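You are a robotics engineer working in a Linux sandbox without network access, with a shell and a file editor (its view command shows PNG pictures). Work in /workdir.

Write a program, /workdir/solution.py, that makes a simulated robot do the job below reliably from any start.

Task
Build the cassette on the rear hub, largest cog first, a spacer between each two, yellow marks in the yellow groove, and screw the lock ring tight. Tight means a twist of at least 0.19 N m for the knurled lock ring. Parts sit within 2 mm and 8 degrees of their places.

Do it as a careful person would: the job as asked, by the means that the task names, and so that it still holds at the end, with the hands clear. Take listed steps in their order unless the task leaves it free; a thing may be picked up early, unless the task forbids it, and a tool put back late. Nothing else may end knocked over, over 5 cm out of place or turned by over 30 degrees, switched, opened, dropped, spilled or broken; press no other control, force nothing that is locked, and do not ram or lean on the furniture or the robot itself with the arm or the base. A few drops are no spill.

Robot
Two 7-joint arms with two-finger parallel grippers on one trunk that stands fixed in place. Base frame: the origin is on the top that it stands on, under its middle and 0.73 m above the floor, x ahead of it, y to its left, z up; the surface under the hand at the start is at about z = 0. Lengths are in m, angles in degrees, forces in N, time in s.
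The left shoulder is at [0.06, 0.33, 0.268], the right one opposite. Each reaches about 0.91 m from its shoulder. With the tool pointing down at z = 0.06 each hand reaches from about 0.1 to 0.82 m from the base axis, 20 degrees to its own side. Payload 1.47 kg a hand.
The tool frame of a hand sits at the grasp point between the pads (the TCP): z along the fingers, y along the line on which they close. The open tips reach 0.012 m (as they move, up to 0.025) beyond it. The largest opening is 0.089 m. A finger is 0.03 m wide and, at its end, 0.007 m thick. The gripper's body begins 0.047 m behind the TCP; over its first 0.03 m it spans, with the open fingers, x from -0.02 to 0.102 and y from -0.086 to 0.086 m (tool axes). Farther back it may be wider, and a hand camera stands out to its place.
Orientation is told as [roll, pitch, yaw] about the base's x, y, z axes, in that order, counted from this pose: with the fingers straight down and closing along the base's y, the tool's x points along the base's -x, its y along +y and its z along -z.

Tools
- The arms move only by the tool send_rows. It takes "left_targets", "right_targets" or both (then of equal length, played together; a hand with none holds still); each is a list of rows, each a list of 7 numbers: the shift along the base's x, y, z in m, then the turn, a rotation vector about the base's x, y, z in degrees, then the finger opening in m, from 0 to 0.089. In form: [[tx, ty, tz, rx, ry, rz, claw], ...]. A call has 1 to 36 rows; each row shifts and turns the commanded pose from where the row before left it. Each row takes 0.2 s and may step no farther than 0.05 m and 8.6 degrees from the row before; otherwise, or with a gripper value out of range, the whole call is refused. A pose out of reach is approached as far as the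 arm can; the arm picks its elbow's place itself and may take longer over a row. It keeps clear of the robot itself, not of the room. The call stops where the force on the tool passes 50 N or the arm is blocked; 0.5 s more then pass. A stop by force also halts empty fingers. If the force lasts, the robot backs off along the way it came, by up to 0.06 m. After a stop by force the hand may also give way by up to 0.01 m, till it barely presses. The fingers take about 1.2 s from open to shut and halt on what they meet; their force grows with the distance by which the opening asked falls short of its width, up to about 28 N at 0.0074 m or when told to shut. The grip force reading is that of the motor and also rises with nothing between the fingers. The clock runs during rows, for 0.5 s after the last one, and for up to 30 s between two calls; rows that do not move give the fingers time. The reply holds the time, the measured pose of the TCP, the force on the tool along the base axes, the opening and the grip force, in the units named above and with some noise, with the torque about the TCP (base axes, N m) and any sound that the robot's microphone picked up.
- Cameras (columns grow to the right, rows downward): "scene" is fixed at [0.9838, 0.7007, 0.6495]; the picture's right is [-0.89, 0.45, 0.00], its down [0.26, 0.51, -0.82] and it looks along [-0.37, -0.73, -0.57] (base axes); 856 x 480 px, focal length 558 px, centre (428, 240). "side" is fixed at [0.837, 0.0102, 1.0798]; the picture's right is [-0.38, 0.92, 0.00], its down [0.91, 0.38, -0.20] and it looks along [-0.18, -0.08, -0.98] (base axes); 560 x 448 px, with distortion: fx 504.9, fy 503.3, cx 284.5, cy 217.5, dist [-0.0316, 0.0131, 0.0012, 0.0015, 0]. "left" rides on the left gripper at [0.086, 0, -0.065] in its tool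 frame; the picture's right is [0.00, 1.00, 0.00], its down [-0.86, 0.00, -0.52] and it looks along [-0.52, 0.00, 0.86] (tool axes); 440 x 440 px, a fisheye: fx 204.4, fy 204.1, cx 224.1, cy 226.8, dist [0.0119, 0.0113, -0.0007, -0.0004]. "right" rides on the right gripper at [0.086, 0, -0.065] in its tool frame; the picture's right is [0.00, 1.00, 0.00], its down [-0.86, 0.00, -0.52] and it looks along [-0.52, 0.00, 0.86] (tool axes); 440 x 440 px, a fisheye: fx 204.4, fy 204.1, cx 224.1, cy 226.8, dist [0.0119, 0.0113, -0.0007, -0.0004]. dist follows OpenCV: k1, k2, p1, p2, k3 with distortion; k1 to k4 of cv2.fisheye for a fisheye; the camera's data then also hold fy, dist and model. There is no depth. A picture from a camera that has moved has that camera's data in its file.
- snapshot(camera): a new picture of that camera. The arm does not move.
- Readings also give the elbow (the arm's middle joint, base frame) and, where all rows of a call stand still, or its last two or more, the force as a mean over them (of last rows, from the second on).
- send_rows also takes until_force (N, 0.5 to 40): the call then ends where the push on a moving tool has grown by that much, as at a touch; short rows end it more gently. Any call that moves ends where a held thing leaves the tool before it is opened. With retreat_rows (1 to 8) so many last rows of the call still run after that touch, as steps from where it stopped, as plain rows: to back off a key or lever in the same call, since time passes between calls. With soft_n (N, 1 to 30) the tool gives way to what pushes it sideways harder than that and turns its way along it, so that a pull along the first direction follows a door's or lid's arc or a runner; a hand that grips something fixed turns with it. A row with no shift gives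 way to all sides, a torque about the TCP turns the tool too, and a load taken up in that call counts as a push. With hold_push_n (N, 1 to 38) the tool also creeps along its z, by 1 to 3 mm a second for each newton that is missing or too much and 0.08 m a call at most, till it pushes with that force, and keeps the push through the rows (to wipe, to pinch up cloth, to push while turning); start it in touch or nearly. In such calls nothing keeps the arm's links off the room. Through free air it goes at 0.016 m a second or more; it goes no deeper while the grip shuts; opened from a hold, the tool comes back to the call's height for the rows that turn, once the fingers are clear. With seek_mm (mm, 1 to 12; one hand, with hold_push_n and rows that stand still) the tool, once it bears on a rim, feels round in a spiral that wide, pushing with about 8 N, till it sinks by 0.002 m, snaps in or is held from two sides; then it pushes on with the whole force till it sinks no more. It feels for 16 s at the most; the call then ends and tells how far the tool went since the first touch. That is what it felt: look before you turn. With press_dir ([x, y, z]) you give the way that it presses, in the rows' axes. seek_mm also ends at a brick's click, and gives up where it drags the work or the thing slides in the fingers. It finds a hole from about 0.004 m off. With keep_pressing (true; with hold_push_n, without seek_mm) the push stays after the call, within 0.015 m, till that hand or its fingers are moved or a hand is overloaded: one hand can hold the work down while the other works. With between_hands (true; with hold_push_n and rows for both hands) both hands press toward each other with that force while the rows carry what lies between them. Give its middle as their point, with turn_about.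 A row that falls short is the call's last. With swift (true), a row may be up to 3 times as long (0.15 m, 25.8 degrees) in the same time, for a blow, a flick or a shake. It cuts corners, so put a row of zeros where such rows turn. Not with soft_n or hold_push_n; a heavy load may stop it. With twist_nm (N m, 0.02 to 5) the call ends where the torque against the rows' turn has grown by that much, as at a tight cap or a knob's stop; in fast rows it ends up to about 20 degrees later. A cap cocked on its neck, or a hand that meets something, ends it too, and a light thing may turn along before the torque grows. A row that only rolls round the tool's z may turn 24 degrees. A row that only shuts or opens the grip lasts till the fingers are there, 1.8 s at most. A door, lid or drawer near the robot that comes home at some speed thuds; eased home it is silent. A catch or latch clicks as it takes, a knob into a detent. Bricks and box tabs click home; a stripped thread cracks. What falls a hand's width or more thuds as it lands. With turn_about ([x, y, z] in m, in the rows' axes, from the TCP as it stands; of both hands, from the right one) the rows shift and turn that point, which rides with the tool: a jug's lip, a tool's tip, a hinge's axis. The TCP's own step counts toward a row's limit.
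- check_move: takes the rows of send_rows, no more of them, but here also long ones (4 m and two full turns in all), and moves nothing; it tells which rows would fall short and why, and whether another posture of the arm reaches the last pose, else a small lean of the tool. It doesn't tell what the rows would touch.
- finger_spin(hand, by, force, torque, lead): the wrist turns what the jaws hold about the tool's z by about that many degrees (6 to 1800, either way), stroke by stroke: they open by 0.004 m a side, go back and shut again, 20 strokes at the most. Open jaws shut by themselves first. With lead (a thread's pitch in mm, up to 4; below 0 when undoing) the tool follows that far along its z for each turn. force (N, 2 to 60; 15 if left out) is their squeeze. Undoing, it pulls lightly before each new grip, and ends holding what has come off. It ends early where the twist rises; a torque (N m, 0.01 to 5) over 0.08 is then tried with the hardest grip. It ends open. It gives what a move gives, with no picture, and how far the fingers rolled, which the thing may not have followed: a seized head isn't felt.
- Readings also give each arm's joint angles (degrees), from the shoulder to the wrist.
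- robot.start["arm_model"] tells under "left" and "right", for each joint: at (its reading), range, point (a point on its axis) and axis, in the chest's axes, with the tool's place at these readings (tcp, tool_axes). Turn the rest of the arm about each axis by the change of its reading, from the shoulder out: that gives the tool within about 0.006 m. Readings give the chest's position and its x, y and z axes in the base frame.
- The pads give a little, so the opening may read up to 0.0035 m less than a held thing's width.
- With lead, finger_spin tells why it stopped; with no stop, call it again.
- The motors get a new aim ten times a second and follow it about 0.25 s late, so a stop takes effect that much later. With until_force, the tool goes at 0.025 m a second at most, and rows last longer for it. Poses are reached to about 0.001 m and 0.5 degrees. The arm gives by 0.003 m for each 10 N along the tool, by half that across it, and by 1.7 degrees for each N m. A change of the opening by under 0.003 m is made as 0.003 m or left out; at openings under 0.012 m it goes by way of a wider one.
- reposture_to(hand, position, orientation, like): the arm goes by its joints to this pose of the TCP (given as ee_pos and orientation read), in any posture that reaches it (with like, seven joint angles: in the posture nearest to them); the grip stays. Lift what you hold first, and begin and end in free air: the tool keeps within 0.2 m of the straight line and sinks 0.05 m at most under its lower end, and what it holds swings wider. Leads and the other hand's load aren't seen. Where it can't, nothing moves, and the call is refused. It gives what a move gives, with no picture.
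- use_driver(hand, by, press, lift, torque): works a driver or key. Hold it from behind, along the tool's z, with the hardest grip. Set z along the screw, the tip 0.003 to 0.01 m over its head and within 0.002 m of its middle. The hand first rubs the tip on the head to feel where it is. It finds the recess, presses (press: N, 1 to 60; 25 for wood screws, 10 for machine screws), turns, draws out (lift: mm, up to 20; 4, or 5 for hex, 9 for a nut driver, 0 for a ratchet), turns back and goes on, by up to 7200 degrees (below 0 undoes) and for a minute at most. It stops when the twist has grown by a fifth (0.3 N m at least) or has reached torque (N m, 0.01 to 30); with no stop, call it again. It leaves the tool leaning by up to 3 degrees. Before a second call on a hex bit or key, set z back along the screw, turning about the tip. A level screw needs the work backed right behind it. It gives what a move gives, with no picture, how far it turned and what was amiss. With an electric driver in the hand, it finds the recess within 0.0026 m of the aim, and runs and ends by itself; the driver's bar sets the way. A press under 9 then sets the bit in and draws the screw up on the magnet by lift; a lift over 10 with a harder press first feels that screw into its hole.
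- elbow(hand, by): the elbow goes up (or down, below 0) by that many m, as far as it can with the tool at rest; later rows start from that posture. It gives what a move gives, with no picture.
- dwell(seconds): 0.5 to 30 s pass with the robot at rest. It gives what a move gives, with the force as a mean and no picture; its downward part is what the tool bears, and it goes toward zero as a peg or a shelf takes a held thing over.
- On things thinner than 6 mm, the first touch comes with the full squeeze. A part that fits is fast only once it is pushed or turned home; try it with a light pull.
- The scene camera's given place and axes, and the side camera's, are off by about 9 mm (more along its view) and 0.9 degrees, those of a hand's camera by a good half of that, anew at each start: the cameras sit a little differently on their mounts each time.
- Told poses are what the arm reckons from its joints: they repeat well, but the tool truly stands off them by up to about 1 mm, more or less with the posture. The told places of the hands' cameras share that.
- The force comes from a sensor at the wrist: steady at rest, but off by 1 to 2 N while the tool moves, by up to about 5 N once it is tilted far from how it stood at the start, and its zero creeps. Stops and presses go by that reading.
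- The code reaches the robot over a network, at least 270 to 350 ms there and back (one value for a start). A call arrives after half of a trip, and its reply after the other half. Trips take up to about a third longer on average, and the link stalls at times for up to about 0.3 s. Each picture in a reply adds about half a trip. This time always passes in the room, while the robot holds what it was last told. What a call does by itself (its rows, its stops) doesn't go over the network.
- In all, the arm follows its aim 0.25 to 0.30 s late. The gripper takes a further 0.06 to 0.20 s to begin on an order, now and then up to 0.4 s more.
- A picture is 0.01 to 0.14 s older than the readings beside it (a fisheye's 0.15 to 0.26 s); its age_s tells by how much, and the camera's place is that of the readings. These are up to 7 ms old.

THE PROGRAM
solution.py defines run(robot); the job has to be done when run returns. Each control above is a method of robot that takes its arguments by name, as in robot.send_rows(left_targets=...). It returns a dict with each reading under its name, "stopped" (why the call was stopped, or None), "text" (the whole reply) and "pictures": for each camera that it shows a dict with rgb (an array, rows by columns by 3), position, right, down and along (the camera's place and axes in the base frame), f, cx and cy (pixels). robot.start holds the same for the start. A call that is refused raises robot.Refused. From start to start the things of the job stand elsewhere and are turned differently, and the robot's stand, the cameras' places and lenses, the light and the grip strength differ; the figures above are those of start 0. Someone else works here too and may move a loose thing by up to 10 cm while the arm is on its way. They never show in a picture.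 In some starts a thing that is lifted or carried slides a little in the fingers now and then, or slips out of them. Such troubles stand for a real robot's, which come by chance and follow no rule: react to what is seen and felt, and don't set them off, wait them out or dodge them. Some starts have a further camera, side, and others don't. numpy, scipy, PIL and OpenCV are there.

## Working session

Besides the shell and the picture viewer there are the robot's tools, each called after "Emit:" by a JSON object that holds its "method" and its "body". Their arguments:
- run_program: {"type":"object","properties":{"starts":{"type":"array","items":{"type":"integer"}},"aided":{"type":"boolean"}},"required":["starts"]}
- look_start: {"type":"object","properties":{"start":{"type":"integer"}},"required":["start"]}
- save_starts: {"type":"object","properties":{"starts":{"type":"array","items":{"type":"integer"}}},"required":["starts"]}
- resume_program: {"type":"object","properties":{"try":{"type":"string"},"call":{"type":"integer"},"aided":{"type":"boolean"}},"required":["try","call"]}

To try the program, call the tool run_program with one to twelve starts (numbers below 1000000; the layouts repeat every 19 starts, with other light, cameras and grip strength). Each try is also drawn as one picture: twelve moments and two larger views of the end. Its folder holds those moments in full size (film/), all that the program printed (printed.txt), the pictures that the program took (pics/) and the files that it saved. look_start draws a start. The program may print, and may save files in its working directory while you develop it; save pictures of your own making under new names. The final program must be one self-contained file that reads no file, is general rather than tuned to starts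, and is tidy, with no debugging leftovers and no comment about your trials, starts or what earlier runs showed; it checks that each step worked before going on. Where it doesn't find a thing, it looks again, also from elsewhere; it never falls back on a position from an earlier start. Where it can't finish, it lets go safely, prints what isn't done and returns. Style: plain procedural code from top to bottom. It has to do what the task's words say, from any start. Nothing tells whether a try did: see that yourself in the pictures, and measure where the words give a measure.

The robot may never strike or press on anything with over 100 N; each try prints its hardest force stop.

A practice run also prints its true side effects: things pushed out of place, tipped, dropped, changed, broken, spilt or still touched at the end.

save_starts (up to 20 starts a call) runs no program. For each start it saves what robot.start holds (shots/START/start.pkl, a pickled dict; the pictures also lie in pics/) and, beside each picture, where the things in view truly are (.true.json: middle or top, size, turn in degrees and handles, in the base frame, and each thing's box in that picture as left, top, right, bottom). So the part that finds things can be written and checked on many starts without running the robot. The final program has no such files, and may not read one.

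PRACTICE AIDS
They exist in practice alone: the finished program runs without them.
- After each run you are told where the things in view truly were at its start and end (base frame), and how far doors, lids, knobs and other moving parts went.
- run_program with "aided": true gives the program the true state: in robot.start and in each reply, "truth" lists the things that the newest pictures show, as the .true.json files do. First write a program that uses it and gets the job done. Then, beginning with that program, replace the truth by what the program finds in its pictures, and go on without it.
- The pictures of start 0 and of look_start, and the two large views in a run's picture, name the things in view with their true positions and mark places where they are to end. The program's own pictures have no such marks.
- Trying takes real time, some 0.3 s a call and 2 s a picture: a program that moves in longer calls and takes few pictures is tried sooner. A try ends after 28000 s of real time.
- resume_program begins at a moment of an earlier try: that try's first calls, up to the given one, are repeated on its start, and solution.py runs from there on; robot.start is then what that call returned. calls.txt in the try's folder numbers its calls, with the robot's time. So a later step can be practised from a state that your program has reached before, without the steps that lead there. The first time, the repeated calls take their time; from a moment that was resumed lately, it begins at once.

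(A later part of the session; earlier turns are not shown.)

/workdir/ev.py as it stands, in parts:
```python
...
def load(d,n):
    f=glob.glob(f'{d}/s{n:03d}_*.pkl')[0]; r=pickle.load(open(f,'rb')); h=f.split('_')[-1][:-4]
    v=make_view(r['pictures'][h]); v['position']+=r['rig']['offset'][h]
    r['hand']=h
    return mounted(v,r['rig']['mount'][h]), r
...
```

Emit:
{"method": "run_program", "body": {"starts": [50,104,45,33], "aided": true}}

```text
start 50: the program ran to its end; ended at 1247 s after 554 calls; force stops 0; side effects: none; picture: runs/033_start50/film.png
truly, at the start (base frame, m): rear hub middle [0.445, -0.03, 0.068], turned 79.0 degrees; twenty eight tooth cog middle [0.386, -0.316, 0.067], turned -93.0 degrees; twenty four tooth cog middle [0.438, -0.319, 0.059], turned -93.0 degrees; twenty one tooth cog middle [0.594, -0.326, 0.053], turned -93.0 degrees; eighteen tooth cog middle [0.49, -0.321, 0.047], turned -93.0 degrees; sixteen tooth cog middle [0.542, -0.324, 0.043], turned -93.0 degrees; fourteen tooth cog middle [0.404, -0.187, 0.022], turned 122.0 degrees; thirteen tooth cog middle [0.588, -0.196, 0.022], turned 37.0 degrees; twelve tooth cog middle [0.496, -0.191, 0.022], turned 157.0 degrees; cassette spacer middle [0.554, 0.139, 0.023], turned 83.0 degrees; cassette spacer middle [0.563, 0.218, 0.023], turned 83.0 degrees; cassette spacer middle [0.573, 0.298, 0.023], turned 83.0 degrees; cassette spacer middle [0.474, 0.149, 0.023], turned 83.0 degrees; cassette spacer middle [0.484, 0.228, 0.023], turned 83.0 degrees; cassette spacer middle [0.494, 0.307, 0.023], turned 83.0 degrees; cassette spacer middle [0.395, 0.158, 0.023], turned 83.0 degrees
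truly, at the end (base frame, m): rear hub middle [0.445, -0.03, 0.068], turned 79.0 degrees; twenty eight tooth cog middle [0.445, -0.029, 0.093], turned 80.0 degrees; twenty four tooth cog middle [0.445, -0.029, 0.098], turned 79.0 degrees; twenty one tooth cog middle [0.445, -0.03, 0.103], turned 80.0 degrees; eighteen tooth cog middle [0.445, -0.03, 0.107], turned 79.0 degrees; sixteen tooth cog middle [0.445, -0.029, 0.112], turned 79.0 degrees; fourteen tooth cog middle [0.445, -0.029, 0.116], turned 79.0 degrees; thirteen tooth cog middle [0.445, -0.03, 0.121], turned 79.0 degrees; twelve tooth cog middle [0.445, -0.03, 0.126], turned 78.0 degrees; cassette spacer middle [0.445, -0.03, 0.095], turned 4.0 degrees; cassette spacer middle [0.445, -0.03, 0.109], turned 4.0 degrees; cassette spacer middle [0.445, -0.03, 0.119], turned 4.0 degrees; cassette spacer middle [0.445, -0.03, 0.1], turned 4.0 degrees; cassette spacer middle [0.445, -0.029, 0.114], turned 4.0 degrees; cassette spacer middle [0.445, -0.03, 0.124], turned 3.0 degrees; cassette spacer middle [0.445, -0.03, 0.105], turned 5.0 degrees
The lock ring is tight after 1064 degrees: the twist at the wrist rose to the torque asked for

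start 104: the program ran to its end; ended at 1291 s after 545 calls; force stops 0; side effects: none; picture: runs/033_start104/film.png
truly, at the start (base frame, m): rear hub middle [0.598, 0.083, 0.068], turned 64.0 degrees; twenty eight tooth cog middle [0.489, -0.219, 0.067], turned -94.0 degrees; twenty four tooth cog middle [0.541, -0.223, 0.059], turned -94.0 degrees; twenty one tooth cog middle [0.697, -0.234, 0.053], turned -94.0 degrees; eighteen tooth cog middle [0.593, -0.226, 0.047], turned -94.0 degrees; sixteen tooth cog middle [0.645, -0.23, 0.043], turned -94.0 degrees; fourteen tooth cog middle [0.51, -0.09, 0.022], turned 121.0 degrees; thirteen tooth cog middle [0.694, -0.103, 0.022], turned 36.0 degrees; twelve tooth cog middle [0.602, -0.097, 0.022], turned 156.0 degrees; cassette spacer middle [0.68, 0.22, 0.023], turned 90.0 degrees; cassette spacer middle [0.68, 0.3, 0.023], turned 90.0 degrees; cassette spacer middle [0.68, 0.38, 0.023], turned 90.0 degrees; cassette spacer middle [0.6, 0.22, 0.023], turned 90.0 degrees; cassette spacer middle [0.6, 0.3, 0.023], turned 90.0 degrees; cassette spacer middle [0.6, 0.38, 0.023], turned 90.0 degrees; cassette spacer middle [0.52, 0.22, 0.023], turned 90.0 degrees
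truly, at the end (base frame, m): rear hub middle [0.598, 0.083, 0.068], turned 64.0 degrees; twenty eight tooth cog middle [0.598, 0.083, 0.093], turned 65.0 degrees; twenty four tooth cog middle [0.598, 0.083, 0.098], turned 65.0 degrees; twenty one tooth cog middle [0.598, 0.083, 0.103], turned 65.0 degrees; eighteen tooth cog middle [0.598, 0.083, 0.107], turned 64.0 degrees; sixteen tooth cog middle [0.598, 0.083, 0.112], turned 64.0 degrees; fourteen tooth cog middle [0.598, 0.083, 0.116], turned 65.0 degrees; thirteen tooth cog middle [0.598, 0.083, 0.121], turned 64.0 degrees; twelve tooth cog middle [0.598, 0.083, 0.126], turned 65.0 degrees; cassette spacer middle [0.598, 0.083, 0.095], turned -1.0 degrees; cassette spacer middle [0.598, 0.083, 0.114], turned 90.0 degrees; cassette spacer middle [0.598, 0.083, 0.124], turned 0.0 degrees; cassette spacer middle [0.598, 0.082, 0.1], turned -90.0 degrees; cassette spacer middle [0.598, 0.083, 0.109], turned 90.0 degrees; cassette spacer middle [0.598, 0.083, 0.119], turned 91.0 degrees; cassette spacer middle [0.598, 0.082, 0.105], turned -89.0 degrees
The lock ring is tight after 1071 degrees: the twist at the wrist rose to the torque asked for

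start 45: the program ran to its end; ended at 1510 s after 592 calls; force stops 0; side effects: none; picture: runs/033_start45/film.png
truly, at the start (base frame, m): rear hub middle [0.424, -0.016, 0.068], turned 82.0 degrees; twenty eight tooth cog middle [0.385, -0.3, 0.067], turned -93.0 degrees; twenty four tooth cog middle [0.436, -0.303, 0.059], turned -93.0 degrees; twenty one tooth cog middle [0.592, -0.311, 0.053], turned -93.0 degrees; eighteen tooth cog middle [0.488, -0.305, 0.047], turned -93.0 degrees; sixteen tooth cog middle [0.54, -0.308, 0.043], turned -93.0 degrees; fourteen tooth cog middle [0.403, -0.171, 0.022], turned 122.0 degrees; thirteen tooth cog middle [0.587, -0.18, 0.022], turned 37.0 degrees; twelve tooth cog middle [0.495, -0.176, 0.022], turned 157.0 degrees; cassette spacer middle [0.551, 0.122, 0.023], turned 87.0 degrees; cassette spacer middle [0.556, 0.202, 0.023], turned 87.0 degrees; cassette spacer middle [0.561, 0.282, 0.023], turned 87.0 degrees; cassette spacer middle [0.472, 0.127, 0.023], turned 87.0 degrees; cassette spacer middle [0.476, 0.207, 0.023], turned 87.0 degrees; cassette spacer middle [0.481, 0.287, 0.023], turned 87.0 degrees; cassette spacer middle [0.392, 0.132, 0.023], turned 87.0 degrees
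truly, at the end (base frame, m): rear hub middle [0.424, -0.016, 0.068], turned 82.0 degrees; twenty eight tooth cog middle [0.424, -0.015, 0.093], turned 82.0 degrees; twenty four tooth cog middle [0.424, -0.016, 0.098], turned 82.0 degrees; twenty one tooth cog middle [0.424, -0.016, 0.103], turned 83.0 degrees; eighteen tooth cog middle [0.424, -0.016, 0.107], turned 83.0 degrees; sixteen tooth cog middle [0.425, -0.016, 0.112], turned 82.0 degrees; fourteen tooth cog middle [0.425, -0.015, 0.116], turned 83.0 degrees; thirteen tooth cog middle [0.424, -0.015, 0.121], turned 82.0 degrees; twelve tooth cog middle [0.425, -0.016, 0.127], turned 42.0 degrees; cassette spacer middle [0.424, -0.016, 0.095], turned -4.0 degrees; cassette spacer middle [0.424, -0.016, 0.109], turned 9.0 degrees; cassette spacer middle [0.425, -0.016, 0.119], turned 9.0 degrees; cassette spacer middle [0.424, -0.016, 0.1], turned 7.0 degrees; cassette spacer middle [0.424, -0.016, 0.114], turned 7.0 degrees; cassette spacer middle [0.425, -0.016, 0.124], turned 8.0 degrees; cassette spacer middle [0.425, -0.016, 0.105], turned -3.0 degrees
Trouble with the lock ring: the fingers did not get the part.
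Trouble with the lock ring: it does not run down its thread.
The lock ring is tight after 1075 degrees: the twist at the wrist rose to the torque asked for

start 33: the program ran to its end; ended at 1668 s after 657 calls; force stops 0; side effects: none; picture: runs/033_start33/film.png
truly, at the start (base frame, m): rear hub middle [0.591, 0.093, 0.068], turned 81.0 degrees; twenty eight tooth cog middle [0.477, -0.236, 0.067], turned -95.0 degrees; twenty four tooth cog middle [0.529, -0.24, 0.059], turned -95.0 degrees; twenty one tooth cog middle [0.684, -0.252, 0.053], turned -95.0 degrees; eighteen tooth cog middle [0.581, -0.244, 0.047], turned -95.0 degrees; sixteen tooth cog middle [0.633, -0.248, 0.043], turned -95.0 degrees; fourteen tooth cog middle [0.499, -0.107, 0.022], turned 120.0 degrees; thirteen tooth cog middle [0.683, -0.122, 0.022], turned 35.0 degrees; twelve tooth cog middle [0.591, -0.115, 0.022], turned 155.0 degrees; cassette spacer middle [0.678, 0.272, 0.023], turned 101.0 degrees; cassette spacer middle [0.662, 0.35, 0.023], turned 101.0 degrees; cassette spacer middle [0.646, 0.429, 0.023], turned 101.0 degrees; cassette spacer middle [0.599, 0.256, 0.023], turned 101.0 degrees; cassette spacer middle [0.584, 0.335, 0.023], turned 101.0 degrees; cassette spacer middle [0.568, 0.413, 0.023], turned 101.0 degrees; cassette spacer middle [0.521, 0.241, 0.023], turned 101.0 degrees
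truly, at the end (base frame, m): rear hub middle [0.591, 0.093, 0.068], turned 81.0 degrees; twenty eight tooth cog middle [0.591, 0.093, 0.093], turned 82.0 degrees; twenty four tooth cog middle [0.591, 0.093, 0.098], turned 81.0 degrees; twenty one tooth cog middle [0.591, 0.093, 0.103], turned 81.0 degrees; eighteen tooth cog middle [0.591, 0.093, 0.107], turned 80.0 degrees; sixteen tooth cog middle [0.591, 0.093, 0.112], turned 81.0 degrees; fourteen tooth cog middle [0.591, 0.093, 0.116], turned 80.0 degrees; thirteen tooth cog middle [0.591, 0.093, 0.121], turned 81.0 degrees; twelve tooth cog middle [0.591, 0.093, 0.126], turned -159.0 degrees; cassette spacer middle [0.591, 0.092, 0.105], turned 82.0 degrees; cassette spacer middle [0.591, 0.093, 0.114], turned 90.0 degrees; cassette spacer middle [0.592, 0.093, 0.124], turned 90.0 degrees; cassette spacer middle [0.591, 0.093, 0.1], turned 1.0 degrees; cassette spacer middle [0.592, 0.093, 0.109], turned 89.0 degrees; cassette spacer middle [0.591, 0.093, 0.119], turned 82.0 degrees; cassette spacer middle [0.591, 0.093, 0.095], turned 5.0 degrees
Trouble with the 16-tooth cog: it is not in its place yet.
Trouble with the lock ring: it does not run down its thread.
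Trouble with the 12-tooth cog: it is not in its place yet.
Trouble with the 12-tooth cog: it is not in its place yet.
Trouble with the 12-tooth cog: it is not in its place yet.
Trouble with the 12-tooth cog: it is not in its place yet.
The lock ring is tight after 1078 degrees: the twist at the wrist rose to the torque asked for
```

```bash
cd /workdir && for s in 50 104 45 33; do echo == $s; grep -A200 "INJECT miss" runs/033_start$s/log.txt | grep -E "INJECT|press|wiggled|seated 12|undone|spin |find 12|seed|MISHAP|lower" | cut -c1-150; done; python3 - <<'E'
import glob,pickle
for s in (45,33):
  last=None
  for f in sorted(glob.glob(f'/workdir/runs/033_start{s}/s[0-9]*.pkl')):
    r=pickle.load(open(f,'rb'))
    z=[(t['centre'],t['yaw'],t['tilt']) for t in r.get('truth',[]) if t['name'].startswith('twelve')]
    if z and z!=last: print(f[-24:],z,r['state']['clock']); last=z
E
```

```text
== 50
[1067s c511 p100] INJECT miss [-1.19  1.26  0.  ] False
[1077s c514 p100] lower 125.83 126.95 False [ 0.  -0.1  1.1]
[1082s c518 p101] to press 0.704 [ -0.15   1.57 127.92] [-0.15  1.57 -0.08]
[1088s c520 p101] press 1.57 1.46
[1095s c521 p101] wiggled -0.94 [-1.7 -1.3  6.1]
[1097s c522 p101] pressed -1.04 [-4.  -3.5 15.7]
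[1102s c526 p102] seated 12 0.822 [-0.06 -0.3   0.46] 0.275 -0.297
[1162s c546 p106] spin 240.00 [  0.01  -0.48 156.3 ] [ 0.1  0.5 29.6] 
[1196s c548 p106] spin 720.00 [ -0.19  -0.08 154.2 ] [ -0.6  -0.6 -30.5] 
[1238s c550 p106] spin 1064.00 [ -0.09   0.42 154.1 ] [ 0.7  0.4 92.8] the twist at the wrist rose to the torque asked for
== 104
[1120s c510 p100] INJECT miss [0.84 0.86 0.  ] True
[1130s c513 p100] lower 125.53 125.85 False [-0.5  0.1  0.3]
[1138s c517 p101] seated 12 0.835 [0.08 0.51 1.03] 0.539 2.31
[1138s c517 p101] INJECT forced True
[1197s c537 p105] spin 240.00 [  0.06   0.18 156.4 ] [-0.5  0.1 29.8] 
[1232s c539 p105] spin 720.00 [  0.26   0.38 155.5 ] [ -0.2  -0.4 -30.2] 
[1282s c541 p105] spin 1071.00 [  0.66   0.28 152.6 ] [  0.3   0.1 148.9] the twist at the wrist rose to the torque asked for
== 45
[1075s c496 p98] INJECT miss [0.08 1.14 0.  ] True
[1085s c499 p98] lower 125.93 126.66 False [ 0.5 -0.5  0.6]
[1090s c503 p99] seated 12 0.831 [0.52 1.01 1.2 ] 0.45 -2.32
[1090s c503 p99] INJECT forced False
[1120s c515 p102] MISHAP lock ring the fingers did not get the part
[1136s c523 p104]   seed lock ring [392.62 175.98  14.  ] 0.932 [392.48 176.12  14.96] 1.74
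[1188s c537 p106] spin 240.00 [  0.26   0.47 158.1 ] [-0.5 -0.5 29.6] 
[1230s c539 p106] spin 646.00 [ -0.44   0.37 155.  ] [ 0.5  0.3 92.1] the twist at the wrist rose to the torque asked for
[1292s c540 p106] undone -720.00 None [ -0.64   0.4  157.  ]
[1311s c541 p106] undone -200.00 it has come off its thread and is still held [ -0.94   0.2  162.4 ]
[1311s c541 p106] MISHAP lock ring it does not run down its thread
[1332s c552 p108] find 12 0.549 [0.87 1.79 0.41] 3.63
[1342s c557 p109] to press 0.559 [  1.04   1.15 128.41] [ 0.17 -0.64 -0.  ]
[1351s c559 p109] press -4.86 2.06
[1358s c560 p109] wiggled 1.76 [ 0.7 -1.2  5.9]
[1360s c561 p109] pressed 1.86 [1.2 0.2 1.6]
[1365s c564 p110] seated 12 0.564 [0.25 0.22 2.53] 0.263 1.46
[1424s c584 p114] spin 240.00 [ -0.17   0.06 158.2 ] [-0.1  0.2 30. ] 
[1458s c586 p114] spin 720.00 [ -0.67  -0.34 155.6 ] [  0.2  -0.1 -30.3] 
[1501s c588 p114] spin 1075.00 [ -1.27  -0.74 154.7 ] [ 0.3  0.2 11.3] the twist at the wrist rose to the torque asked for
== 33
[1099s c506 p103] INJECT miss [ 1.9  -0.21  0.  ] True
[1109s c509 p103] lower 126.00 126.97 False [-0.2 -1.1  1.4]
[1116s c513 p104] seated 12 0.828 [ 1.85 -0.09  1.03] 0.258 0.996
[1116s c513 p104] INJECT forced False
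[1179s c533 p108] spin 240.00 [  0.68  -0.79 155.5 ] [ 0.  -0.3 29.8] 
[1222s c535 p108] spin 657.00 [  0.88  -0.69 155.2 ] [ 0.1  0.  84.6] the twist at the wrist rose to the torque asked for
[1284s c536 p108] undone -720.00 None [  0.93  -0.2  158.5 ]
[1304s c537 p108] undone -240.00 it has come off its thread and is still held [  0.73  -0.   164.7 ]
[1304s c537 p108] MISHAP lock ring it does not run down its thread
[1326s c548 p110] find 12 0.513 [-0.65  3.08 -0.28] 3.98
[1329s c550 p111] to press 0.58 [ -0.69   1.95 128.54] [-0.04 -1.12  0.82]
[1336s c552 p111] press 0.299 1.26
[1343s c553 p111] wiggled 1.16 [ 0.1 -0.2  4.2]
[1345s c554 p111] pressed 0.76 [-1.8 -0.4 13.1]
[1352s c558 p112] seated 12 0.561 [0.31 1.91 2.21] 0.764 -1.65
[1352s c558 p112] MISHAP 12 it is not in its place yet
[1361s c563 p113] seated 12 0.535 [0.25 1.92 2.26] 1.10 -1.53
[1366s c567 p115] find 12 0.531 [ 1.38 -0.13 -0.23] 4.97
[1366s c567 p115]   seed 12 [604.32  91.78 129.  ] 0.539 [591.69  96.65 127.51] 5.09
[1376s c569 p116] to press 0.546 [  0.28   2.09 128.28] [-0.43 -0.85  0.77]
[1382s c571 p116] press 1.68 1.16
[1390s c572 p116] wiggled 0.46 [-0.3 -0.2  4.7]
[1392s c573 p116] pressed -0.34 [-0.4 -1.8  9.8]
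[1396s c577 p117] seated 12 0.55 [0.19 1.52 1.8 ] 0.894 -3.54
[1396s c577 p117] MISHAP 12 it is not in its place yet
[1406s c581 p118] seated 12 0.543 [0.2  1.47 2.19] 0.749 -3.44
[1410s c585 p120] find 12 0.562 [-0.24 -0.38 -0.1 ] 4.57
[1410s c585 p120]   seed 12 [603.69  91.65 129.  ] 0.563 [591.45  96.27 127.4 ] 4.47
[1420s c587 p121] to press 0.559 [  0.14   1.66 128.28] [-0.34 -0.91  0.87]
[1427s c589 p121] press 3.57 0.86
[1434s c590 p121] wiggled 0.36 [-1.2 -0.3  5.7]
[1436s c591 p121] pressed -0.44 [-1.2 -1.8 10.5]
[1442s c595 p122] seated 12 0.537 [0.2  2.2  1.96] 0.818 -0.831
[1442s c595 p122] MISHAP 12 it is not in its place yet
[1449s c599 p123] seated 12 0.527 [0.23 2.23 2.91] 0.882 -0.693
[1454s c603 p125] find 12 0.566 [0.03 0.82 0.34] 4.91
[1454s c603 p125]   seed 12 [604.45  92.27 129.  ] 0.565 [591.47  97.09 127.73] 4.82
[1464s c605 p126] to press 0.559 [  0.21   2.38 128.36] [-0.29 -1.01  0.63]
[1470s c607 p126] press 0.861 1.06
[1478s c608 p126] wiggled 0.26 [-0.3  0.1  5.3]
[1480s c609 p126] pressed 0.36 [-0.3 -1.2 10.3]
[1484s c613 p127] seated 12 0.268 [-0.1  -0.54 -3.82] 0.359 1.60
[1484s c613 p127] MISHAP 12 it is not in its place yet
[1494s c617 p128] seated 12 0.255 [-0.17 -0.56 -3.58] 0.329 0.724
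[1498s c621 p130] find 12 0.495 [ 0.28  0.65 -0.35] 4.07
[1498s c621 p130]   seed 12 [603.47  91.09 129.  ] 0.595 [591.65  97.65 127.61] 3.85
[1508s c623 p131] to press 0.661 [  0.15   3.27 128.01] [-0.54 -0.68  0.39]
[1514s c625 p131] press 30.85 0.96
[1522s c626 p131] wiggled -1.24 [-0.1 -0.1  3.4]
[1523s c627 p131] pressed -1.64 [-2.5  0.2  9.1]
[1529s c631 p132] seated 12 0.763 [-0.17  0.43  0.73] 0.485 0.223
[1586s c649 p136] spin 240.00 [  0.34  -0.74 155.9 ] [ 0.1  0.1 30.2] 
[1620s c651 p136] spin 720.00 [ -0.06  -0.34 153.5 ] [ -0.1   0.2 -29.7] 
[1662s c653 p136] spin 1078.00 [  0.54  -0.84 153.6 ] [ -0.4  -0.5 145.4] the twist at the wrist rose to the torque asked for
33_start45/s001_left.pkl [([0.495, -0.176, 0.022], 157.0, 0)] 13.3
33_start45/s053_left.pkl [([0.496, -0.176, 0.022], 157.0, 0)] 569.7
3_start45/s098_right.pkl [([0.358, -0.067, 0.162], 82.0, 3)] 1075.3
3_start45/s099_right.pkl [([0.425, -0.014, 0.127], 79.0, 3)] 1090.0
33_start45/s107_left.pkl [([0.425, -0.014, 0.127], 57.0, 3)] 1330.1
3_start45/s110_right.pkl [([0.425, -0.015, 0.128], 54.0, 1)] 1365.1
33_start33/s001_left.pkl [([0.591, -0.115, 0.022], 155.0, 0)] 13.3
33_start33/s053_left.pkl [([0.59, -0.114, 0.022], 155.0, 0)] 570.2
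3_start33/s103_right.pkl [([0.507, 0.083, 0.162], 81.0, 0)] 1099.4
3_start33/s104_right.pkl [([0.593, 0.093, 0.127], 82.0, 4)] 1116.3
33_start33/s109_left.pkl [([0.591, 0.095, 0.127], 170.0, 4)] 1323.5
33_start33/s112_left.pkl [([0.592, 0.095, 0.127], 169.0, 4)] 1352.1
33_start33/s117_left.pkl [([0.591, 0.095, 0.127], 167.0, 4)] 1396.1
33_start33/s122_left.pkl [([0.592, 0.095, 0.127], 170.0, 4)] 1442.4
33_start33/s127_left.pkl [([0.591, 0.096, 0.127], 170.0, 4)] 1484.5
33_start33/s132_left.pkl [([0.591, 0.093, 0.126], -159.0, 0)] 1529.2
```

```bash
cd /workdir && wc -l src/m.py && cat src/m.py | sed -n 1,520p
```

```text
1451 src/m.py
"""Build a cassette on a rear hub and screw its lock ring tight.

Everything is located with the two hand cameras, by fitting outlines of the parts to the pictures. The large cogs stand in a
rack: the right hand takes each by its faces and passes it to the left one, which slides it level onto the hub. The small
cogs, the spacers and the lock ring lie flat and are taken from above by their rims.

Lengths are in m and angles in degrees. A place is (origin, axes), with the axes as columns in the base frame; a cog's x axis
runs through its yellow mark. A grasp is the place of the tool in the frame of the part that it holds. A RuntimeError is a
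mishap after which the step is tried again; a LookupError ends the job.
"""
from itertools import product

import cv2
import numpy as np
from numpy.lib.stride_tricks import sliding_window_view
from scipy.optimize import linear_sum_assignment
from scipy.spatial.transform import Rotation

UP = np.array([0.0, 0.0, 1.0])
LEVEL = np.eye(3)

# The robot.
SIDE = {"left": 1, "right": -1}
OTHER = {"left": "right", "right": "left"}
TOOL_DOWN = np.diag([-1.0, 1.0, -1.0])
POSTURE = [-20, 8, 15, 100, 0, 73, 0]  # joint angles with the elbow up and the wrist in the middle of its range
ARM_LENGTH = 0.637  # the farthest that the wrist gets from the shoulder
CAMERA_OUT = 0.086  # from the TCP to the hand camera, along the tool's x
OPENINGS = [0, 0.02, 0.04, 0.05, 0.06, 0.07, 0.089]
FINGER_REACH = [0.0247, 0.0253, 0.0243, 0.0232, 0.0213, 0.0188, 0.0125]  # of the tips beyond the TCP, at those openings
WIDEST_RIM = 0.08

# The parts; cogs are named by their number of teeth.
UPRIGHT = (28, 24, 21, 18, 16)
FLAT = (14, 13, 12)
LAST_COG = FLAT[-1]
SPACERS = tuple(f"spacer {k}" for k in range(1, 8))
ORDER = [part for pair in zip(UPRIGHT + FLAT, (*SPACERS, "lock ring")) for part in pair]
TOOTH = np.array([[0, 1.6], [0.07, 1.4], [0.2, -1.0], [0.3, -2.65], [0.4, -3.65], [0.5, -3.9]])  # share of a pitch, height in mm
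SLOT_PITCH = 0.052
RING_TURN = 1080  # from the start of the lock ring's thread to its seat

# Heights above the top.
TRAY_TOP, PEG_REST, HUB_SHOULDER, HUB_TOP = 0.009, 0.0212, 0.0922, 0.128
SEAT = {part: HUB_SHOULDER + 0.0047 * (k // 2) + 0.0018 * (k % 2) for k, part in enumerate(ORDER[:-1])} | {"lock ring": HUB_TOP}
RING_START, RING_GRIP = 0.135, 0.1555  # of the lock ring at the start of its thread, and of the TCP that grips it there
TRAVEL = 0.18

# What marks an edge: any contrast, or a tint on its inner side.
ANY, BLUE, YELLOW, DARK, BRIGHT, RED = range(6)
TINTS = np.array([[0, 0, 0], [-1, 0, 1], [0.6, 0.4, -1], [-0.4, -0.4, -0.4], [0.4, 0.4, 0.4], [1, -0.7, -0.3]], np.float32)

rig = {}  # the robot, its last reading and all that is known of the scene


# ---------------------------------------------------------------- Geometry

def heading(angle):
    return np.array([np.cos(np.radians(angle)), np.sin(np.radians(angle)), 0.0])


def azimuth(direction):
    return float(np.degrees(np.arctan2(direction[1], direction[0])))


def turn(vector):
    return Rotation.from_rotvec(vector, degrees=True).as_matrix()


def wrap(angle, period=360.0):
    return (angle + period / 2) % period - period / 2


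def at_height(position, z):
    return np.r_[position[:2], z]


def tilt(axes):
    return float(np.degrees(np.arccos(min(1.0, abs(axes[2, 2])))))


def frame(x, z):
    return np.column_stack([x, np.cross(z, x), z])


def facing(axes, direction):
    """The axes of a flat part, turned over about their x if need be so that their z points this way."""
    return axes if axes[:, 2] @ direction >= 0 else axes * [1, -1, -1]


def leanings(limit, step):
    """Axes that lean to all sides by up to the limit, about a step apart."""
    return [turn(angle * heading(side)) for angle in np.arange(0, limit + 1, step)
            for side in np.linspace(0, 360, max(1, round(360 * np.sin(np.radians(angle)) / step)), endpoint=False)]


def patch(origin, axes, half_x, half_y, step=0.003):
    """Points that cover a rectangle."""
    x, y = np.meshgrid(*(np.linspace(-half, half, int(2 * half / step) + 2) for half in (half_x, half_y)))
    return origin + x.reshape(-1, 1) * axes[:, 0] + y.reshape(-1, 1) * axes[:, 1]


def disc(origin, radius):
    points = patch(origin, LEVEL, radius, radius)
    return points[np.linalg.norm(points - origin, axis=1) <= radius]


def behind_cylinder(eye, points, centre, radius, low, high):
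    """Which points an upright cylinder hides from the eye."""
    ray = eye - points
    climb = np.where(np.abs(ray[:, 2]) < 1e-6, 1e-6, ray[:, 2])
    limits = np.clip(np.sort([(low - points[:, 2]) / climb, (high - points[:, 2]) / climb], axis=0), 0, 1)
    offset = points[:, :2] - centre[:2]
    nearest = np.clip(-(offset * ray[:, :2]).sum(axis=1) / ((ray[:, :2] ** 2).sum(axis=1) + 1e-12), *limits)
    return (limits[1] > limits[0]) & (np.linalg.norm(offset + nearest[:, None] * ray[:, :2], axis=1) < radius)


def best_of(scored):
    return max(scored, key=lambda item: item[0])


# ---------------------------------------------------------------- Shapes

def circle(radius, centre=(0, 0)):
    angle = np.linspace(0, 2 * np.pi, 180, endpoint=False)
    return np.c_[np.cos(angle), np.sin(angle)] * radius + centre


def box(x0, x1, half):
    return np.array([[x0, -half], [x1, -half], [x1, half], [x0, half]])


def outline(corners, z, kind, depth, step):
    """Edge points along a polygon, one a row: position, outward normal, depth of the wall below, kind of edge."""
    closed = np.vstack([corners, corners[:1]])
    along = np.r_[0, np.cumsum(np.linalg.norm(np.diff(closed, axis=0), axis=1))]
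    count = int(along[-1] / step)
    at = (np.arange(count) + 0.5) * along[-1] / count
    before, here, after = (np.column_stack([np.interp((at + shift) % along[-1], along, column) for column in closed.T])
                           for shift in (-step / 2, 0, step / 2))
    chord = after - before
    length = np.linalg.norm(chord, axis=1)
    ones = np.ones(count)
    rows = np.c_[here, z * ones, chord[:, 1] / length, -chord[:, 0] / length, 0 * ones, depth * ones, kind * ones]
    return rows[length > 0.95 * step]


def tip_radius(teeth):
    return 0.00635 / np.sin(np.pi / teeth) + 0.002


def cog_shape(teeth):
    """Teeth, splined bore, yellow mark and, on the larger cogs, a ring of holes."""
    tip = tip_radius(teeth)
    angle = np.arange(0, 360, 0.25)
    rays = np.c_[np.cos(np.radians(angle)), np.sin(np.radians(angle))]
    rim = tip - 0.002 + 0.001 * np.interp(np.abs(wrap(angle * teeth / 360, 1)), *TOOTH.T)
    bore = np.where((np.abs(wrap(angle, 40)) < 7.5) | (np.abs(wrap(angle)) < 11.5), 0.0166, 0.0178)
    edges = [outline(rays * rim[:, None], 0.001, ANY, 0.002, 0.0012),
             outline((rays * bore[:, None])[::-1], 0.001, ANY, 0.002, 0.0008),
             outline(box(0.0165, min(0.027, tip - 0.0063), 0.0026), 0.001, YELLOW, 0, 0.0006)]
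    hole = min(0.0059, (tip - 0.0322) / 2)
    if hole > 0.002:
        edges += [outline(circle(hole, heading(20 + 40 * k)[:2] * (tip - 0.0088 - hole))[::-1], 0.001, ANY, 0.002, 0.0015)
                  for k in range(9)]
    return np.vstack(edges)


PLATE = outline(box(-0.065, 0.065, 0.065), 0.010, BLUE, 0, 0.005)
HUB_END = np.vstack([outline(circle(0.00605), 0.1353, BRIGHT, 0, 0.001), outline(box(0.0088, 0.015, 0.00275), 0.1278, YELLOW, 0, 0.001)])
HUB = np.vstack([PLATE, outline(circle(0.028), 0.0857, ANY, 0.002, 0.002), HUB_END])
RACK = np.vstack([outline(box(x - 0.0055, x + 0.0055, 0.038), 0.02, YELLOW, 0.012, 0.003) for x in SLOT_PITCH * np.arange(-2, 3)])
PEG_IN_BORE = np.vstack([outline(circle(0.0172), 0.001, ANY, 0, 0.002), outline(circle(0.0145), 0.001, YELLOW, 0, 0.002)])
SPACER_RIM = outline(circle(0.0208), 0.0015, DARK, 0.003, 0.0015)
SPACER = np.vstack([SPACER_RIM, outline(circle(0.0178)[::-1], 0.0015, DARK, 0.003, 0.0015)])
RING = np.vstack([outline(circle(0.0197), 0.004, RED, 0.008, 0.0015), outline(circle(0.0055)[::-1], 0.004, RED, 0, 0.0008)])
COGS = {teeth: cog_shape(teeth) for teeth in UPRIGHT + FLAT}
SHAPES = {**COGS, **dict.fromkeys(SPACERS, SPACER), "lock ring": RING}
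RADIUS = {part: float(np.linalg.norm(shape[:, :2], axis=1).max()) for part, shape in SHAPES.items()}
THICKNESS = {part: 2 * float(shape[0, 2]) for part, shape in SHAPES.items()}


def name_of(part):
    return f"{part}-tooth cog" if part in COGS else part


# ---------------------------------------------------------------- Pictures

def make_view(picture):
    return {"image": cv2.GaussianBlur(picture["rgb"].astype(np.float32), (0, 0), 0.6),
            "position": np.array(picture["position"], float),
            "axes": Rotation.from_matrix([picture["right"], picture["down"], picture["along"]]).as_matrix(),
            "focal": np.array([picture["f"], picture["fy"]]),
            "centre": np.array([picture["cx"], picture["cy"]]),
            "dist": np.array(picture["dist"], float)}


def mounted(view, mount):
    """The view, corrected for the shift and turn of its camera on the mount."""
    return dict(view, position=view["position"] + mount[:3] @ view["axes"], axes=turn(mount[3:6]) @ view["axes"])


def project(view, points):
    local = (points - view["position"]) @ view["axes"].T
    radius = np.hypot(local[..., 0], local[..., 1]) + 1e-12
    angle = np.arctan2(radius, local[..., 2])
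    bent = angle * np.polyval([*view["dist"][3::-1], 1.0], angle ** 2)
    return view["centre"] + view["focal"] * local[..., :2] * (bent / radius)[..., None]


def in_picture(view, pixels):
    size = np.array(view["image"].shape[1::-1])
    return (np.linalg.norm(pixels - view["centre"], axis=-1) < 232) & ((pixels > 3) & (pixels < size - 4)).all(axis=-1)


def sample(view, pixels):
    pixels = pixels.astype(np.float32)
    return cv2.remap(view["image"], pixels[..., 0], pixels[..., 1], cv2.INTER_CUBIC, borderMode=cv2.BORDER_REPLICATE)


def rectify(view, origin, axes, half, grain):
    """The picture laid onto a plane, and which of its cells are in sight."""
    ticks = np.arange(-half, half + 1) * grain
    pixels = project(view, origin + ticks[None, :, None] * axes[:, 0] + ticks[:, None, None] * axes[:, 1])
    return sample(view, pixels), in_picture(view, pixels)


def edge_field(image, seen, kind):
    """The direction of the edges of one kind; for edges without a sign its angle is doubled."""
    dx, dy = (cv2.Sobel(image, cv2.CV_32F, *order, scale=1 / 8) * seen[..., None] for order in ((1, 0), (0, 1)))
    if kind == ANY:
        field = np.dstack([(dx * dx - dy * dy).sum(axis=2), 2 * (dx * dy).sum(axis=2)])
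        field /= (dx * dx + dy * dy).sum(axis=2, keepdims=True) + 12
    else:
        field = -np.dstack([dx @ TINTS[kind], dy @ TINTS[kind]])
        field /= np.sqrt((field ** 2).sum(axis=2, keepdims=True) + 60)
    return cv2.GaussianBlur(field, (0, 0), 0.7)


def search(views, shape, origin, axes, reach, angles=(0,), grain=0.0007, count=1):
    """Slide and spin a shape within its plane; give the best (score, origin, axes) at distinct spots."""
    size, span = int(np.linalg.norm(shape[:, :2], axis=1).max() / grain) + 2, int(reach / grain)
    kinds = np.unique(shape[:, 7]).astype(int)
    planes = [rectify(view, origin + shape[:, 2].mean() * axes[:, 2], axes, size + span, grain) for view in views]
    field = np.mean([np.dstack([edge_field(*plane, kind) for kind in kinds]) for plane in planes], axis=0)
    windows = sliding_window_view(np.ascontiguousarray(field.transpose(2, 0, 1)), (2 * span + 1,) * 2, axis=(1, 2))
    layer = 2 * np.searchsorted(kinds, shape[:, 7])
    best, best_angle = np.full(windows.shape[3:], -1.0), np.zeros(windows.shape[3:])
    for angle in angles:
        spin = np.exp(1j * np.radians(angle))
        cell, normal = shape[:, :2] @ [1, 1j] * spin / grain + size * (1 + 1j), shape[:, 3:5] @ [1, 1j] * spin
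        normal = np.where(shape[:, 7] == ANY, normal ** 2, 2 * normal).astype(np.complex64)
        row, column = np.rint(cell.imag).astype(int), np.rint(cell.real).astype(int)
        scores = np.tensordot(normal.real, windows[layer, row, column], 1) + np.tensordot(normal.imag, windows[layer + 1, row, column], 1)
        scores /= np.abs(normal).sum()
        best_angle[scores > best] = angle
        best = np.maximum(best, scores)
    found = []
    for _ in range(count):
        _, score, _, peak = cv2.minMaxLoc(best)
        found.append((score, origin + axes[:, :2] @ (np.array(peak) - span) * grain, axes @ turn(best_angle[peak[::-1]] * UP)))
        cv2.circle(best, peak, size, -1, -1)
    return found


def find_edges(view, shape, origin, axes, reach, hidden):
    """For each visible edge point: its place on the shape, the picture's edge within reach pixels, its normal and its weight."""
    normals = shape[:, 3:6] @ axes.T
    wall_seen = ((view["position"] - origin - shape[:, :3] @ axes.T) * normals).sum(axis=1) > 0
    local = shape[:, :3] - (shape[:, 6] * wall_seen)[:, None] * UP
    local[:, 2] *= np.sign((view["position"] - origin) @ axes[:, 2])
    points = origin + local @ axes.T
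    pixels = project(view, points)
    tangent = project(view, points + 1e-4 * np.cross(axes[:, 2], normals)) - pixels
    across = tangent[:, ::-1] * [1, -1] / np.linalg.norm(tangent, axis=1)[:, None]
    across *= np.sign(((project(view, points + 1e-4 * normals) - pixels) * across).sum(axis=1))[:, None]
    keep = in_picture(view, pixels)
    if hidden is not None:
        keep &= ~hidden(view["position"], points)
    local, pixels, across, kind = local[keep], pixels[keep], across[keep], shape[keep, 7].astype(int)
    if not keep.any():
        return local, pixels, across, np.zeros(0)
    offsets = np.arange(-reach - 1, reach + 1.01, 0.5)
    profile = sample(view, pixels[:, None] + offsets[:, None] * across[:, None])
    slope = profile[:, :-2] - profile[:, 2:]
    slope = np.where((kind == ANY)[:, None], np.linalg.norm(slope, axis=2) * 0.7, np.einsum("ntc,nc->nt", slope, TINTS[kind]))
    inner = slope[:, 1:-1]
    peaks = np.where((inner >= slope[:, :-2]) & (inner > slope[:, 2:]), inner, 0)
    best = np.argmax(peaks * np.exp(-0.5 * (offsets[2:-2] / reach) ** 2), axis=1)
    index = np.arange(len(best))
    low, top, high = slope[index, best], slope[index, best + 1], slope[index, best + 2]
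    shift = offsets[best + 2] + 0.25 * np.clip((high - low) / np.maximum(2 * top - low - high, 1e-6), -1, 1)
    return local, pixels + shift[:, None] * across, across, np.clip((peaks[index, best] - 2) / 8, 0, 1)


def misses(sightings, edges):
    return np.concatenate([((project(view, origin + local @ axes.T) - found) * across).sum(axis=1)
                           for (view, _, origin, axes), (local, found, across, _) in zip(sightings, edges)])


def fit_edges(scene, guess, spread, reaches, hidden):
    """Robust least squares for x, where scene(x) lists (view, shape, origin, axes); give x and the share of edges that agree."""
    guess, spread = np.array(guess, float), np.array(spread, float)
    x = guess.copy()
    for reach in reaches:
        edges = [find_edges(*sighting, reach, hidden) for sighting in scene(x)]
        weight = np.concatenate([edge[3] for edge in edges])
        miss = misses(scene(x), edges)
        slopes = np.array([(misses(scene(x + step), edges) - miss) / 0.01 for step in np.diag(0.01 * spread)]).T
        change = np.zeros(len(x))
        for scale in np.geomspace(reach, max(0.3, reach / 5), 8):
            trust = weight / (1 + ((miss + slopes @ change) / scale) ** 2) ** 2
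            change = -np.linalg.solve(slopes.T @ (trust[:, None] * slopes) + np.eye(len(x)),
                                      slopes.T @ (trust * miss) + (x - guess) / spread)
        x += change * spread
    return x, float((weight * (np.abs(miss + slopes @ change) < 0.6)).sum() / max(len(miss), 30))


def refine(views, shape, origin, axes, spread, reaches=(2.5, 1.5, 1.5), hidden=None):
    """Fit a shape's place; spread says how far it may shift along and turn about its own axes. Give (quality, origin, axes)."""
    def scene(x):
        return [(view, shape, origin + axes @ x[:3], axes @ turn(x[3:])) for view in views]
    x, quality = fit_edges(scene, np.zeros(6), spread, reaches, hidden)
    return (quality, *scene(x)[0][2:])


def match(views, part, origin, axes, reach, spin, depth, lean):
    """Find a part near where it is expected."""
    if part not in COGS:
        spin = 0
    _, origin, axes = search(views, SHAPES[part], origin, axes, reach, np.arange(-spin, spin + 0.1, 1.5), max(0.0007, reach / 14))[0]
    return refine(views, SHAPES[part], origin, axes, [0.002, 0.002, depth, lean, lean, 3 if spin else 0.001])


def yellow_marks(views, centre, reach, count):
    """The points in space on which small yellow spots of all views agree best."""
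    grain, heights = 0.001, np.arange(0, 0.135, 0.003)
    half = int(reach / grain)
    layers = []
    for z in heights:
        spots = []
        for image, seen in (rectify(view, at_height(centre, z), LEVEL, half, grain) for view in views):
            tint = (image[..., :2].min(axis=2) - image[..., 2]) / (image[..., 0] + 30)
            spots.append(seen * (cv2.GaussianBlur(tint, (0, 0), 1.5) - 0.7 * cv2.GaussianBlur(tint, (0, 0), 5)))
        layers.append(np.min(spots, axis=0))
    layers = np.array(layers)
    best, marks = layers.max(axis=0), []
    for _ in range(count):
        column, row = cv2.minMaxLoc(best)[3]
        marks.append(at_height(centre + grain * np.array([column - half, row - half, 0]), heights[layers[:, row, column].argmax()]))
        cv2.circle(best, (column, row), 12, -1, -1)
    return marks


def round_spots(views, part, centre, reach, count):
    """The likeliest middles of a spacer or the lock ring, at any height."""
    found = [item for z in np.arange(0.002, 0.145, 0.004)
             for item in search(views, SHAPES[part], at_height(centre, z), LEVEL, reach, grain=0.0012, count=count)]
    spots = []
    for _, origin, _ in sorted(found, key=lambda item: -item[0]):
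        if all(np.linalg.norm((origin - spot)[:2]) > 0.015 for spot in spots):
            spots.append(origin)
    return spots[:count]


def landmark(part):
    """The point by which a lost part is spotted: a cog's yellow mark, else the middle."""
    return np.array([min(0.0217, RADIUS[part] / 2 + 0.005) if part in COGS else 0, 0, 0])


def place_around(views, part, seed):
    """The best place, at any lean, of a part that has its landmark near the seed."""
    shape, grain, cog = SHAPES[part].copy(), max(0.0008, RADIUS[part] / 35), part in COGS
    shape[:, :3] -= landmark(part)
    spins, depths, reach = (range(0, 360, 3), (0,), 0.004) if cog else ((0,), (-0.008, -0.004, 0, 0.004, 0.008), 0.008)
    found = [search(views, shape, seed + depth * UP, axes, reach, spins, grain)[0]
             for axes, depth in product(leanings(90 if cog else 60, 10), depths)]
    spins, spread = range(-4, 5, 2) if cog else (0,), [0.002, 0.002, 0.003, 4, 4, 3 if cog else 0.001]
    fits = []
    for _, origin, axes in sorted(found, key=lambda item: -item[0])[:4]:
        _, origin, axes = best_of(search(views, shape, origin + depth * axes[:, 2], axes @ lean, 0.003, spins, grain)[0]
                                  for lean, depth in product(leanings(8, 4), (-0.003, 0, 0.003)))
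        fits.append(refine(views, SHAPES[part], origin - axes @ landmark(part), axes, spread, (3, 2, 1.5, 1.5)))
    return best_of(fits)


def fit_hub(views, centre, slack, loaded):
    """Fit the hub and the camera's mount together. Give the worst view's quality, the mount, the middle and the groove's azimuth."""
    _, centre, axes = search(views[:1], PLATE, centre, LEVEL, 0.04, range(0, 90, 3), 0.002)[0]
    groove = max((azimuth(axes[:, 0]) + quarter for quarter in (0, 90, 180, 270)),
                 key=lambda angle: search(views[:1], HUB_END, centre, turn(angle * UP), 0.015)[0][0])

    def hidden(eye, points):
        offset, z = points[:, :2] - centre[:2], points[:, 2]
        near_side = ((eye - points)[:, :2] * offset).sum(axis=1) > 0.02 * np.linalg.norm(offset, axis=1)
        return np.where(z > 0.132, near_side, behind_cylinder(eye, points, centre, 0.0075, 0.12, 0.136)
                        | (z < 0.1) & behind_cylinder(eye, points, centre, 0.021, 0.07, 0.13)
                        | (z < 0.05) & behind_cylinder(eye, points, centre, 0.031, 0.01, 0.09)
                        | (z < 0.09) & loaded & behind_cylinder(eye, points, centre, 0.06, 0.092, 0.1))

    def scene(x):
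        return [(mounted(view, x), HUB, np.r_[x[6:8], 0], turn(x[8] * UP)) for view in views]
    spread = np.r_[slack * np.array([0.005, 0.005, 0.01, 0.6, 0.6, 0.6]), 0.01, 0.01, 3]
    x, _ = fit_edges(scene, np.r_[np.zeros(6), centre[:2], groove], spread, (20, 14, 8, 4, 2, 1.5, 1.5), hidden)
    worst = min(refine([view], *rest, [0.0005, 0.0005, 1e-5, 0.001, 0.001, 0.1], (1.5,), hidden)[0] for view, *rest in scene(x))
    return worst, x[:6], np.r_[x[6:8], 0], float(wrap(x[8]))


# ---------------------------------------------------------------- Arms

def downward(camera_side, pitch=0):
    """Tool axes that point down, with the camera toward an azimuth and raised by the pitch."""
    return turn(-pitch * heading(camera_side + 90)) @ frame(heading(camera_side), -UP)


def inward(hand):
    return -90 * SIDE[hand]


def finger_reach(opening):
    return float(np.interp(opening, OPENINGS, FINGER_REACH))


def shoulder(hand):
    return np.array([0.06, 0.33 * SIDE[hand], 0.268])


def bearing(hand, position):
    return azimuth(position - shoulder(hand))


def stretch(hand, position, pointing=-UP):
    """How far the wrist has to be from the shoulder."""
    span = position - 0.247 * pointing - shoulder(hand)
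    along = span @ pointing
    return np.hypot(along, np.linalg.norm(span - along * pointing) - 0.076)


def nearer_hand(position):
    return min(SIDE, key=lambda hand: stretch(hand, position))


def swing_and_twist(tool):
    """A tool's lean from straight down as a rotation vector, then the azimuth of its camera without that lean."""
    hinge = np.cross(-UP, tool[:, 2])
    sine = np.linalg.norm(hinge)
    swing = hinge / max(sine, 1e-9) * np.degrees(np.arctan2(sine, -tool[2, 2]))
    return np.r_[swing, azimuth(turn(-swing) @ tool[:, 0])]


def can_reach(hand, position, tool):
    wrist = wrap(swing_and_twist(tool)[3] - bearing(hand, position))
    return stretch(hand, position, tool[:, 2]) < ARM_LENGTH and abs(wrist) < 145


def strain(hand, position, tool):
    """By how much the arm is stretched beyond comfort; its upper part then sinks toward the things in front of the robot."""
    return max(0.0, stretch(hand, position, tool[:, 2]) - ARM_LENGTH + 0.03)


def within_reach(hand, position, pointing=-UP):
    for _ in range(60):
        if stretch(hand, position, pointing) > ARM_LENGTH:
            position = position - 0.005 * heading(bearing(hand, position - 0.247 * pointing))
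    return position


def reading(hand, name):
    return np.array(rig["reading"][f"{hand}_{name}"])


def pose(hand):
    turned = Rotation.from_euler("xyz", reading(hand, "orientation"), degrees=True).as_matrix()
    return reading(hand, "ee_pos") + rig["offset"][hand], turned @ TOOL_DOWN


def holding(hand):
    return rig["opening"][hand] == 0 and reading(hand, "gripper_width") > 0.0008 and reading(hand, "finger_force") > 5


def send(hand, steps, **options):
    """Play steps (shift and turn) at the hand's present opening; give the reason for a stop, if any."""
    for first in range(0, len(steps), 36):
        rows = [[*map(float, step), rig["opening"][hand]] for step in steps[first:first + 36]]
        rig["reading"] = rig["robot"].send_rows(**{hand + "_targets": rows}, **options)
        if rig["reading"]["stopped"]:
            break
    return rig["reading"]["stopped"]


def path(hand, position, tool, stride):
    """Steps along a straight line, turning the way round that keeps the last joint within its range."""
    here, now = pose(hand)
    start, end = swing_and_twist(now), swing_and_twist(tool)
    wrist = reading(hand, "joint angles")[6]
    twist = wrap(end[3] - start[3])
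    if abs(twist) > 20:
        sweep = wrap(bearing(hand, position) - bearing(hand, here))
        twist = sweep + SIDE[hand] * (wrap(wrist + SIDE[hand] * (twist - sweep)) - wrist)
    end[3] = start[3] + twist
    angle = np.linalg.norm(end[:3] - start[:3]) + abs(twist)
    count = int(max(1, np.ceil(np.linalg.norm(position - here) / stride), np.ceil(angle / 8.4)))
    tools = [turn(between[:3]) @ downward(between[3]) for between in np.linspace(start, end, count + 1)]
    return [np.r_[(position - here) / count, Rotation.from_matrix(b @ a.T).as_rotvec(degrees=True)] for a, b in zip(tools, tools[1:])]


def move(hand, position, tool, stride, **options):
    """Move toward a pose and check that what was held is still there; give the reason for a stop, if any."""
    start = pose(hand)[0]
    stopped = send(hand, path(hand, position, tool, stride), **options)
    slipping = "left the tool" in (stopped or "")
    if rig["opening"][hand] == 0 and (slipping or not holding(hand)):
        note("SLIP?", stopped, reading(hand, "gripper_width"), reading(hand, "finger_force"), pose(hand)[0])
        send(hand, [np.zeros(6)] * 4)
        if not holding(hand):
            rig["let go at"] = (start + pose(hand)[0]) / 2
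            raise RuntimeError(f"the part slipped out of the {hand} hand")
    return None if slipping else stopped
```

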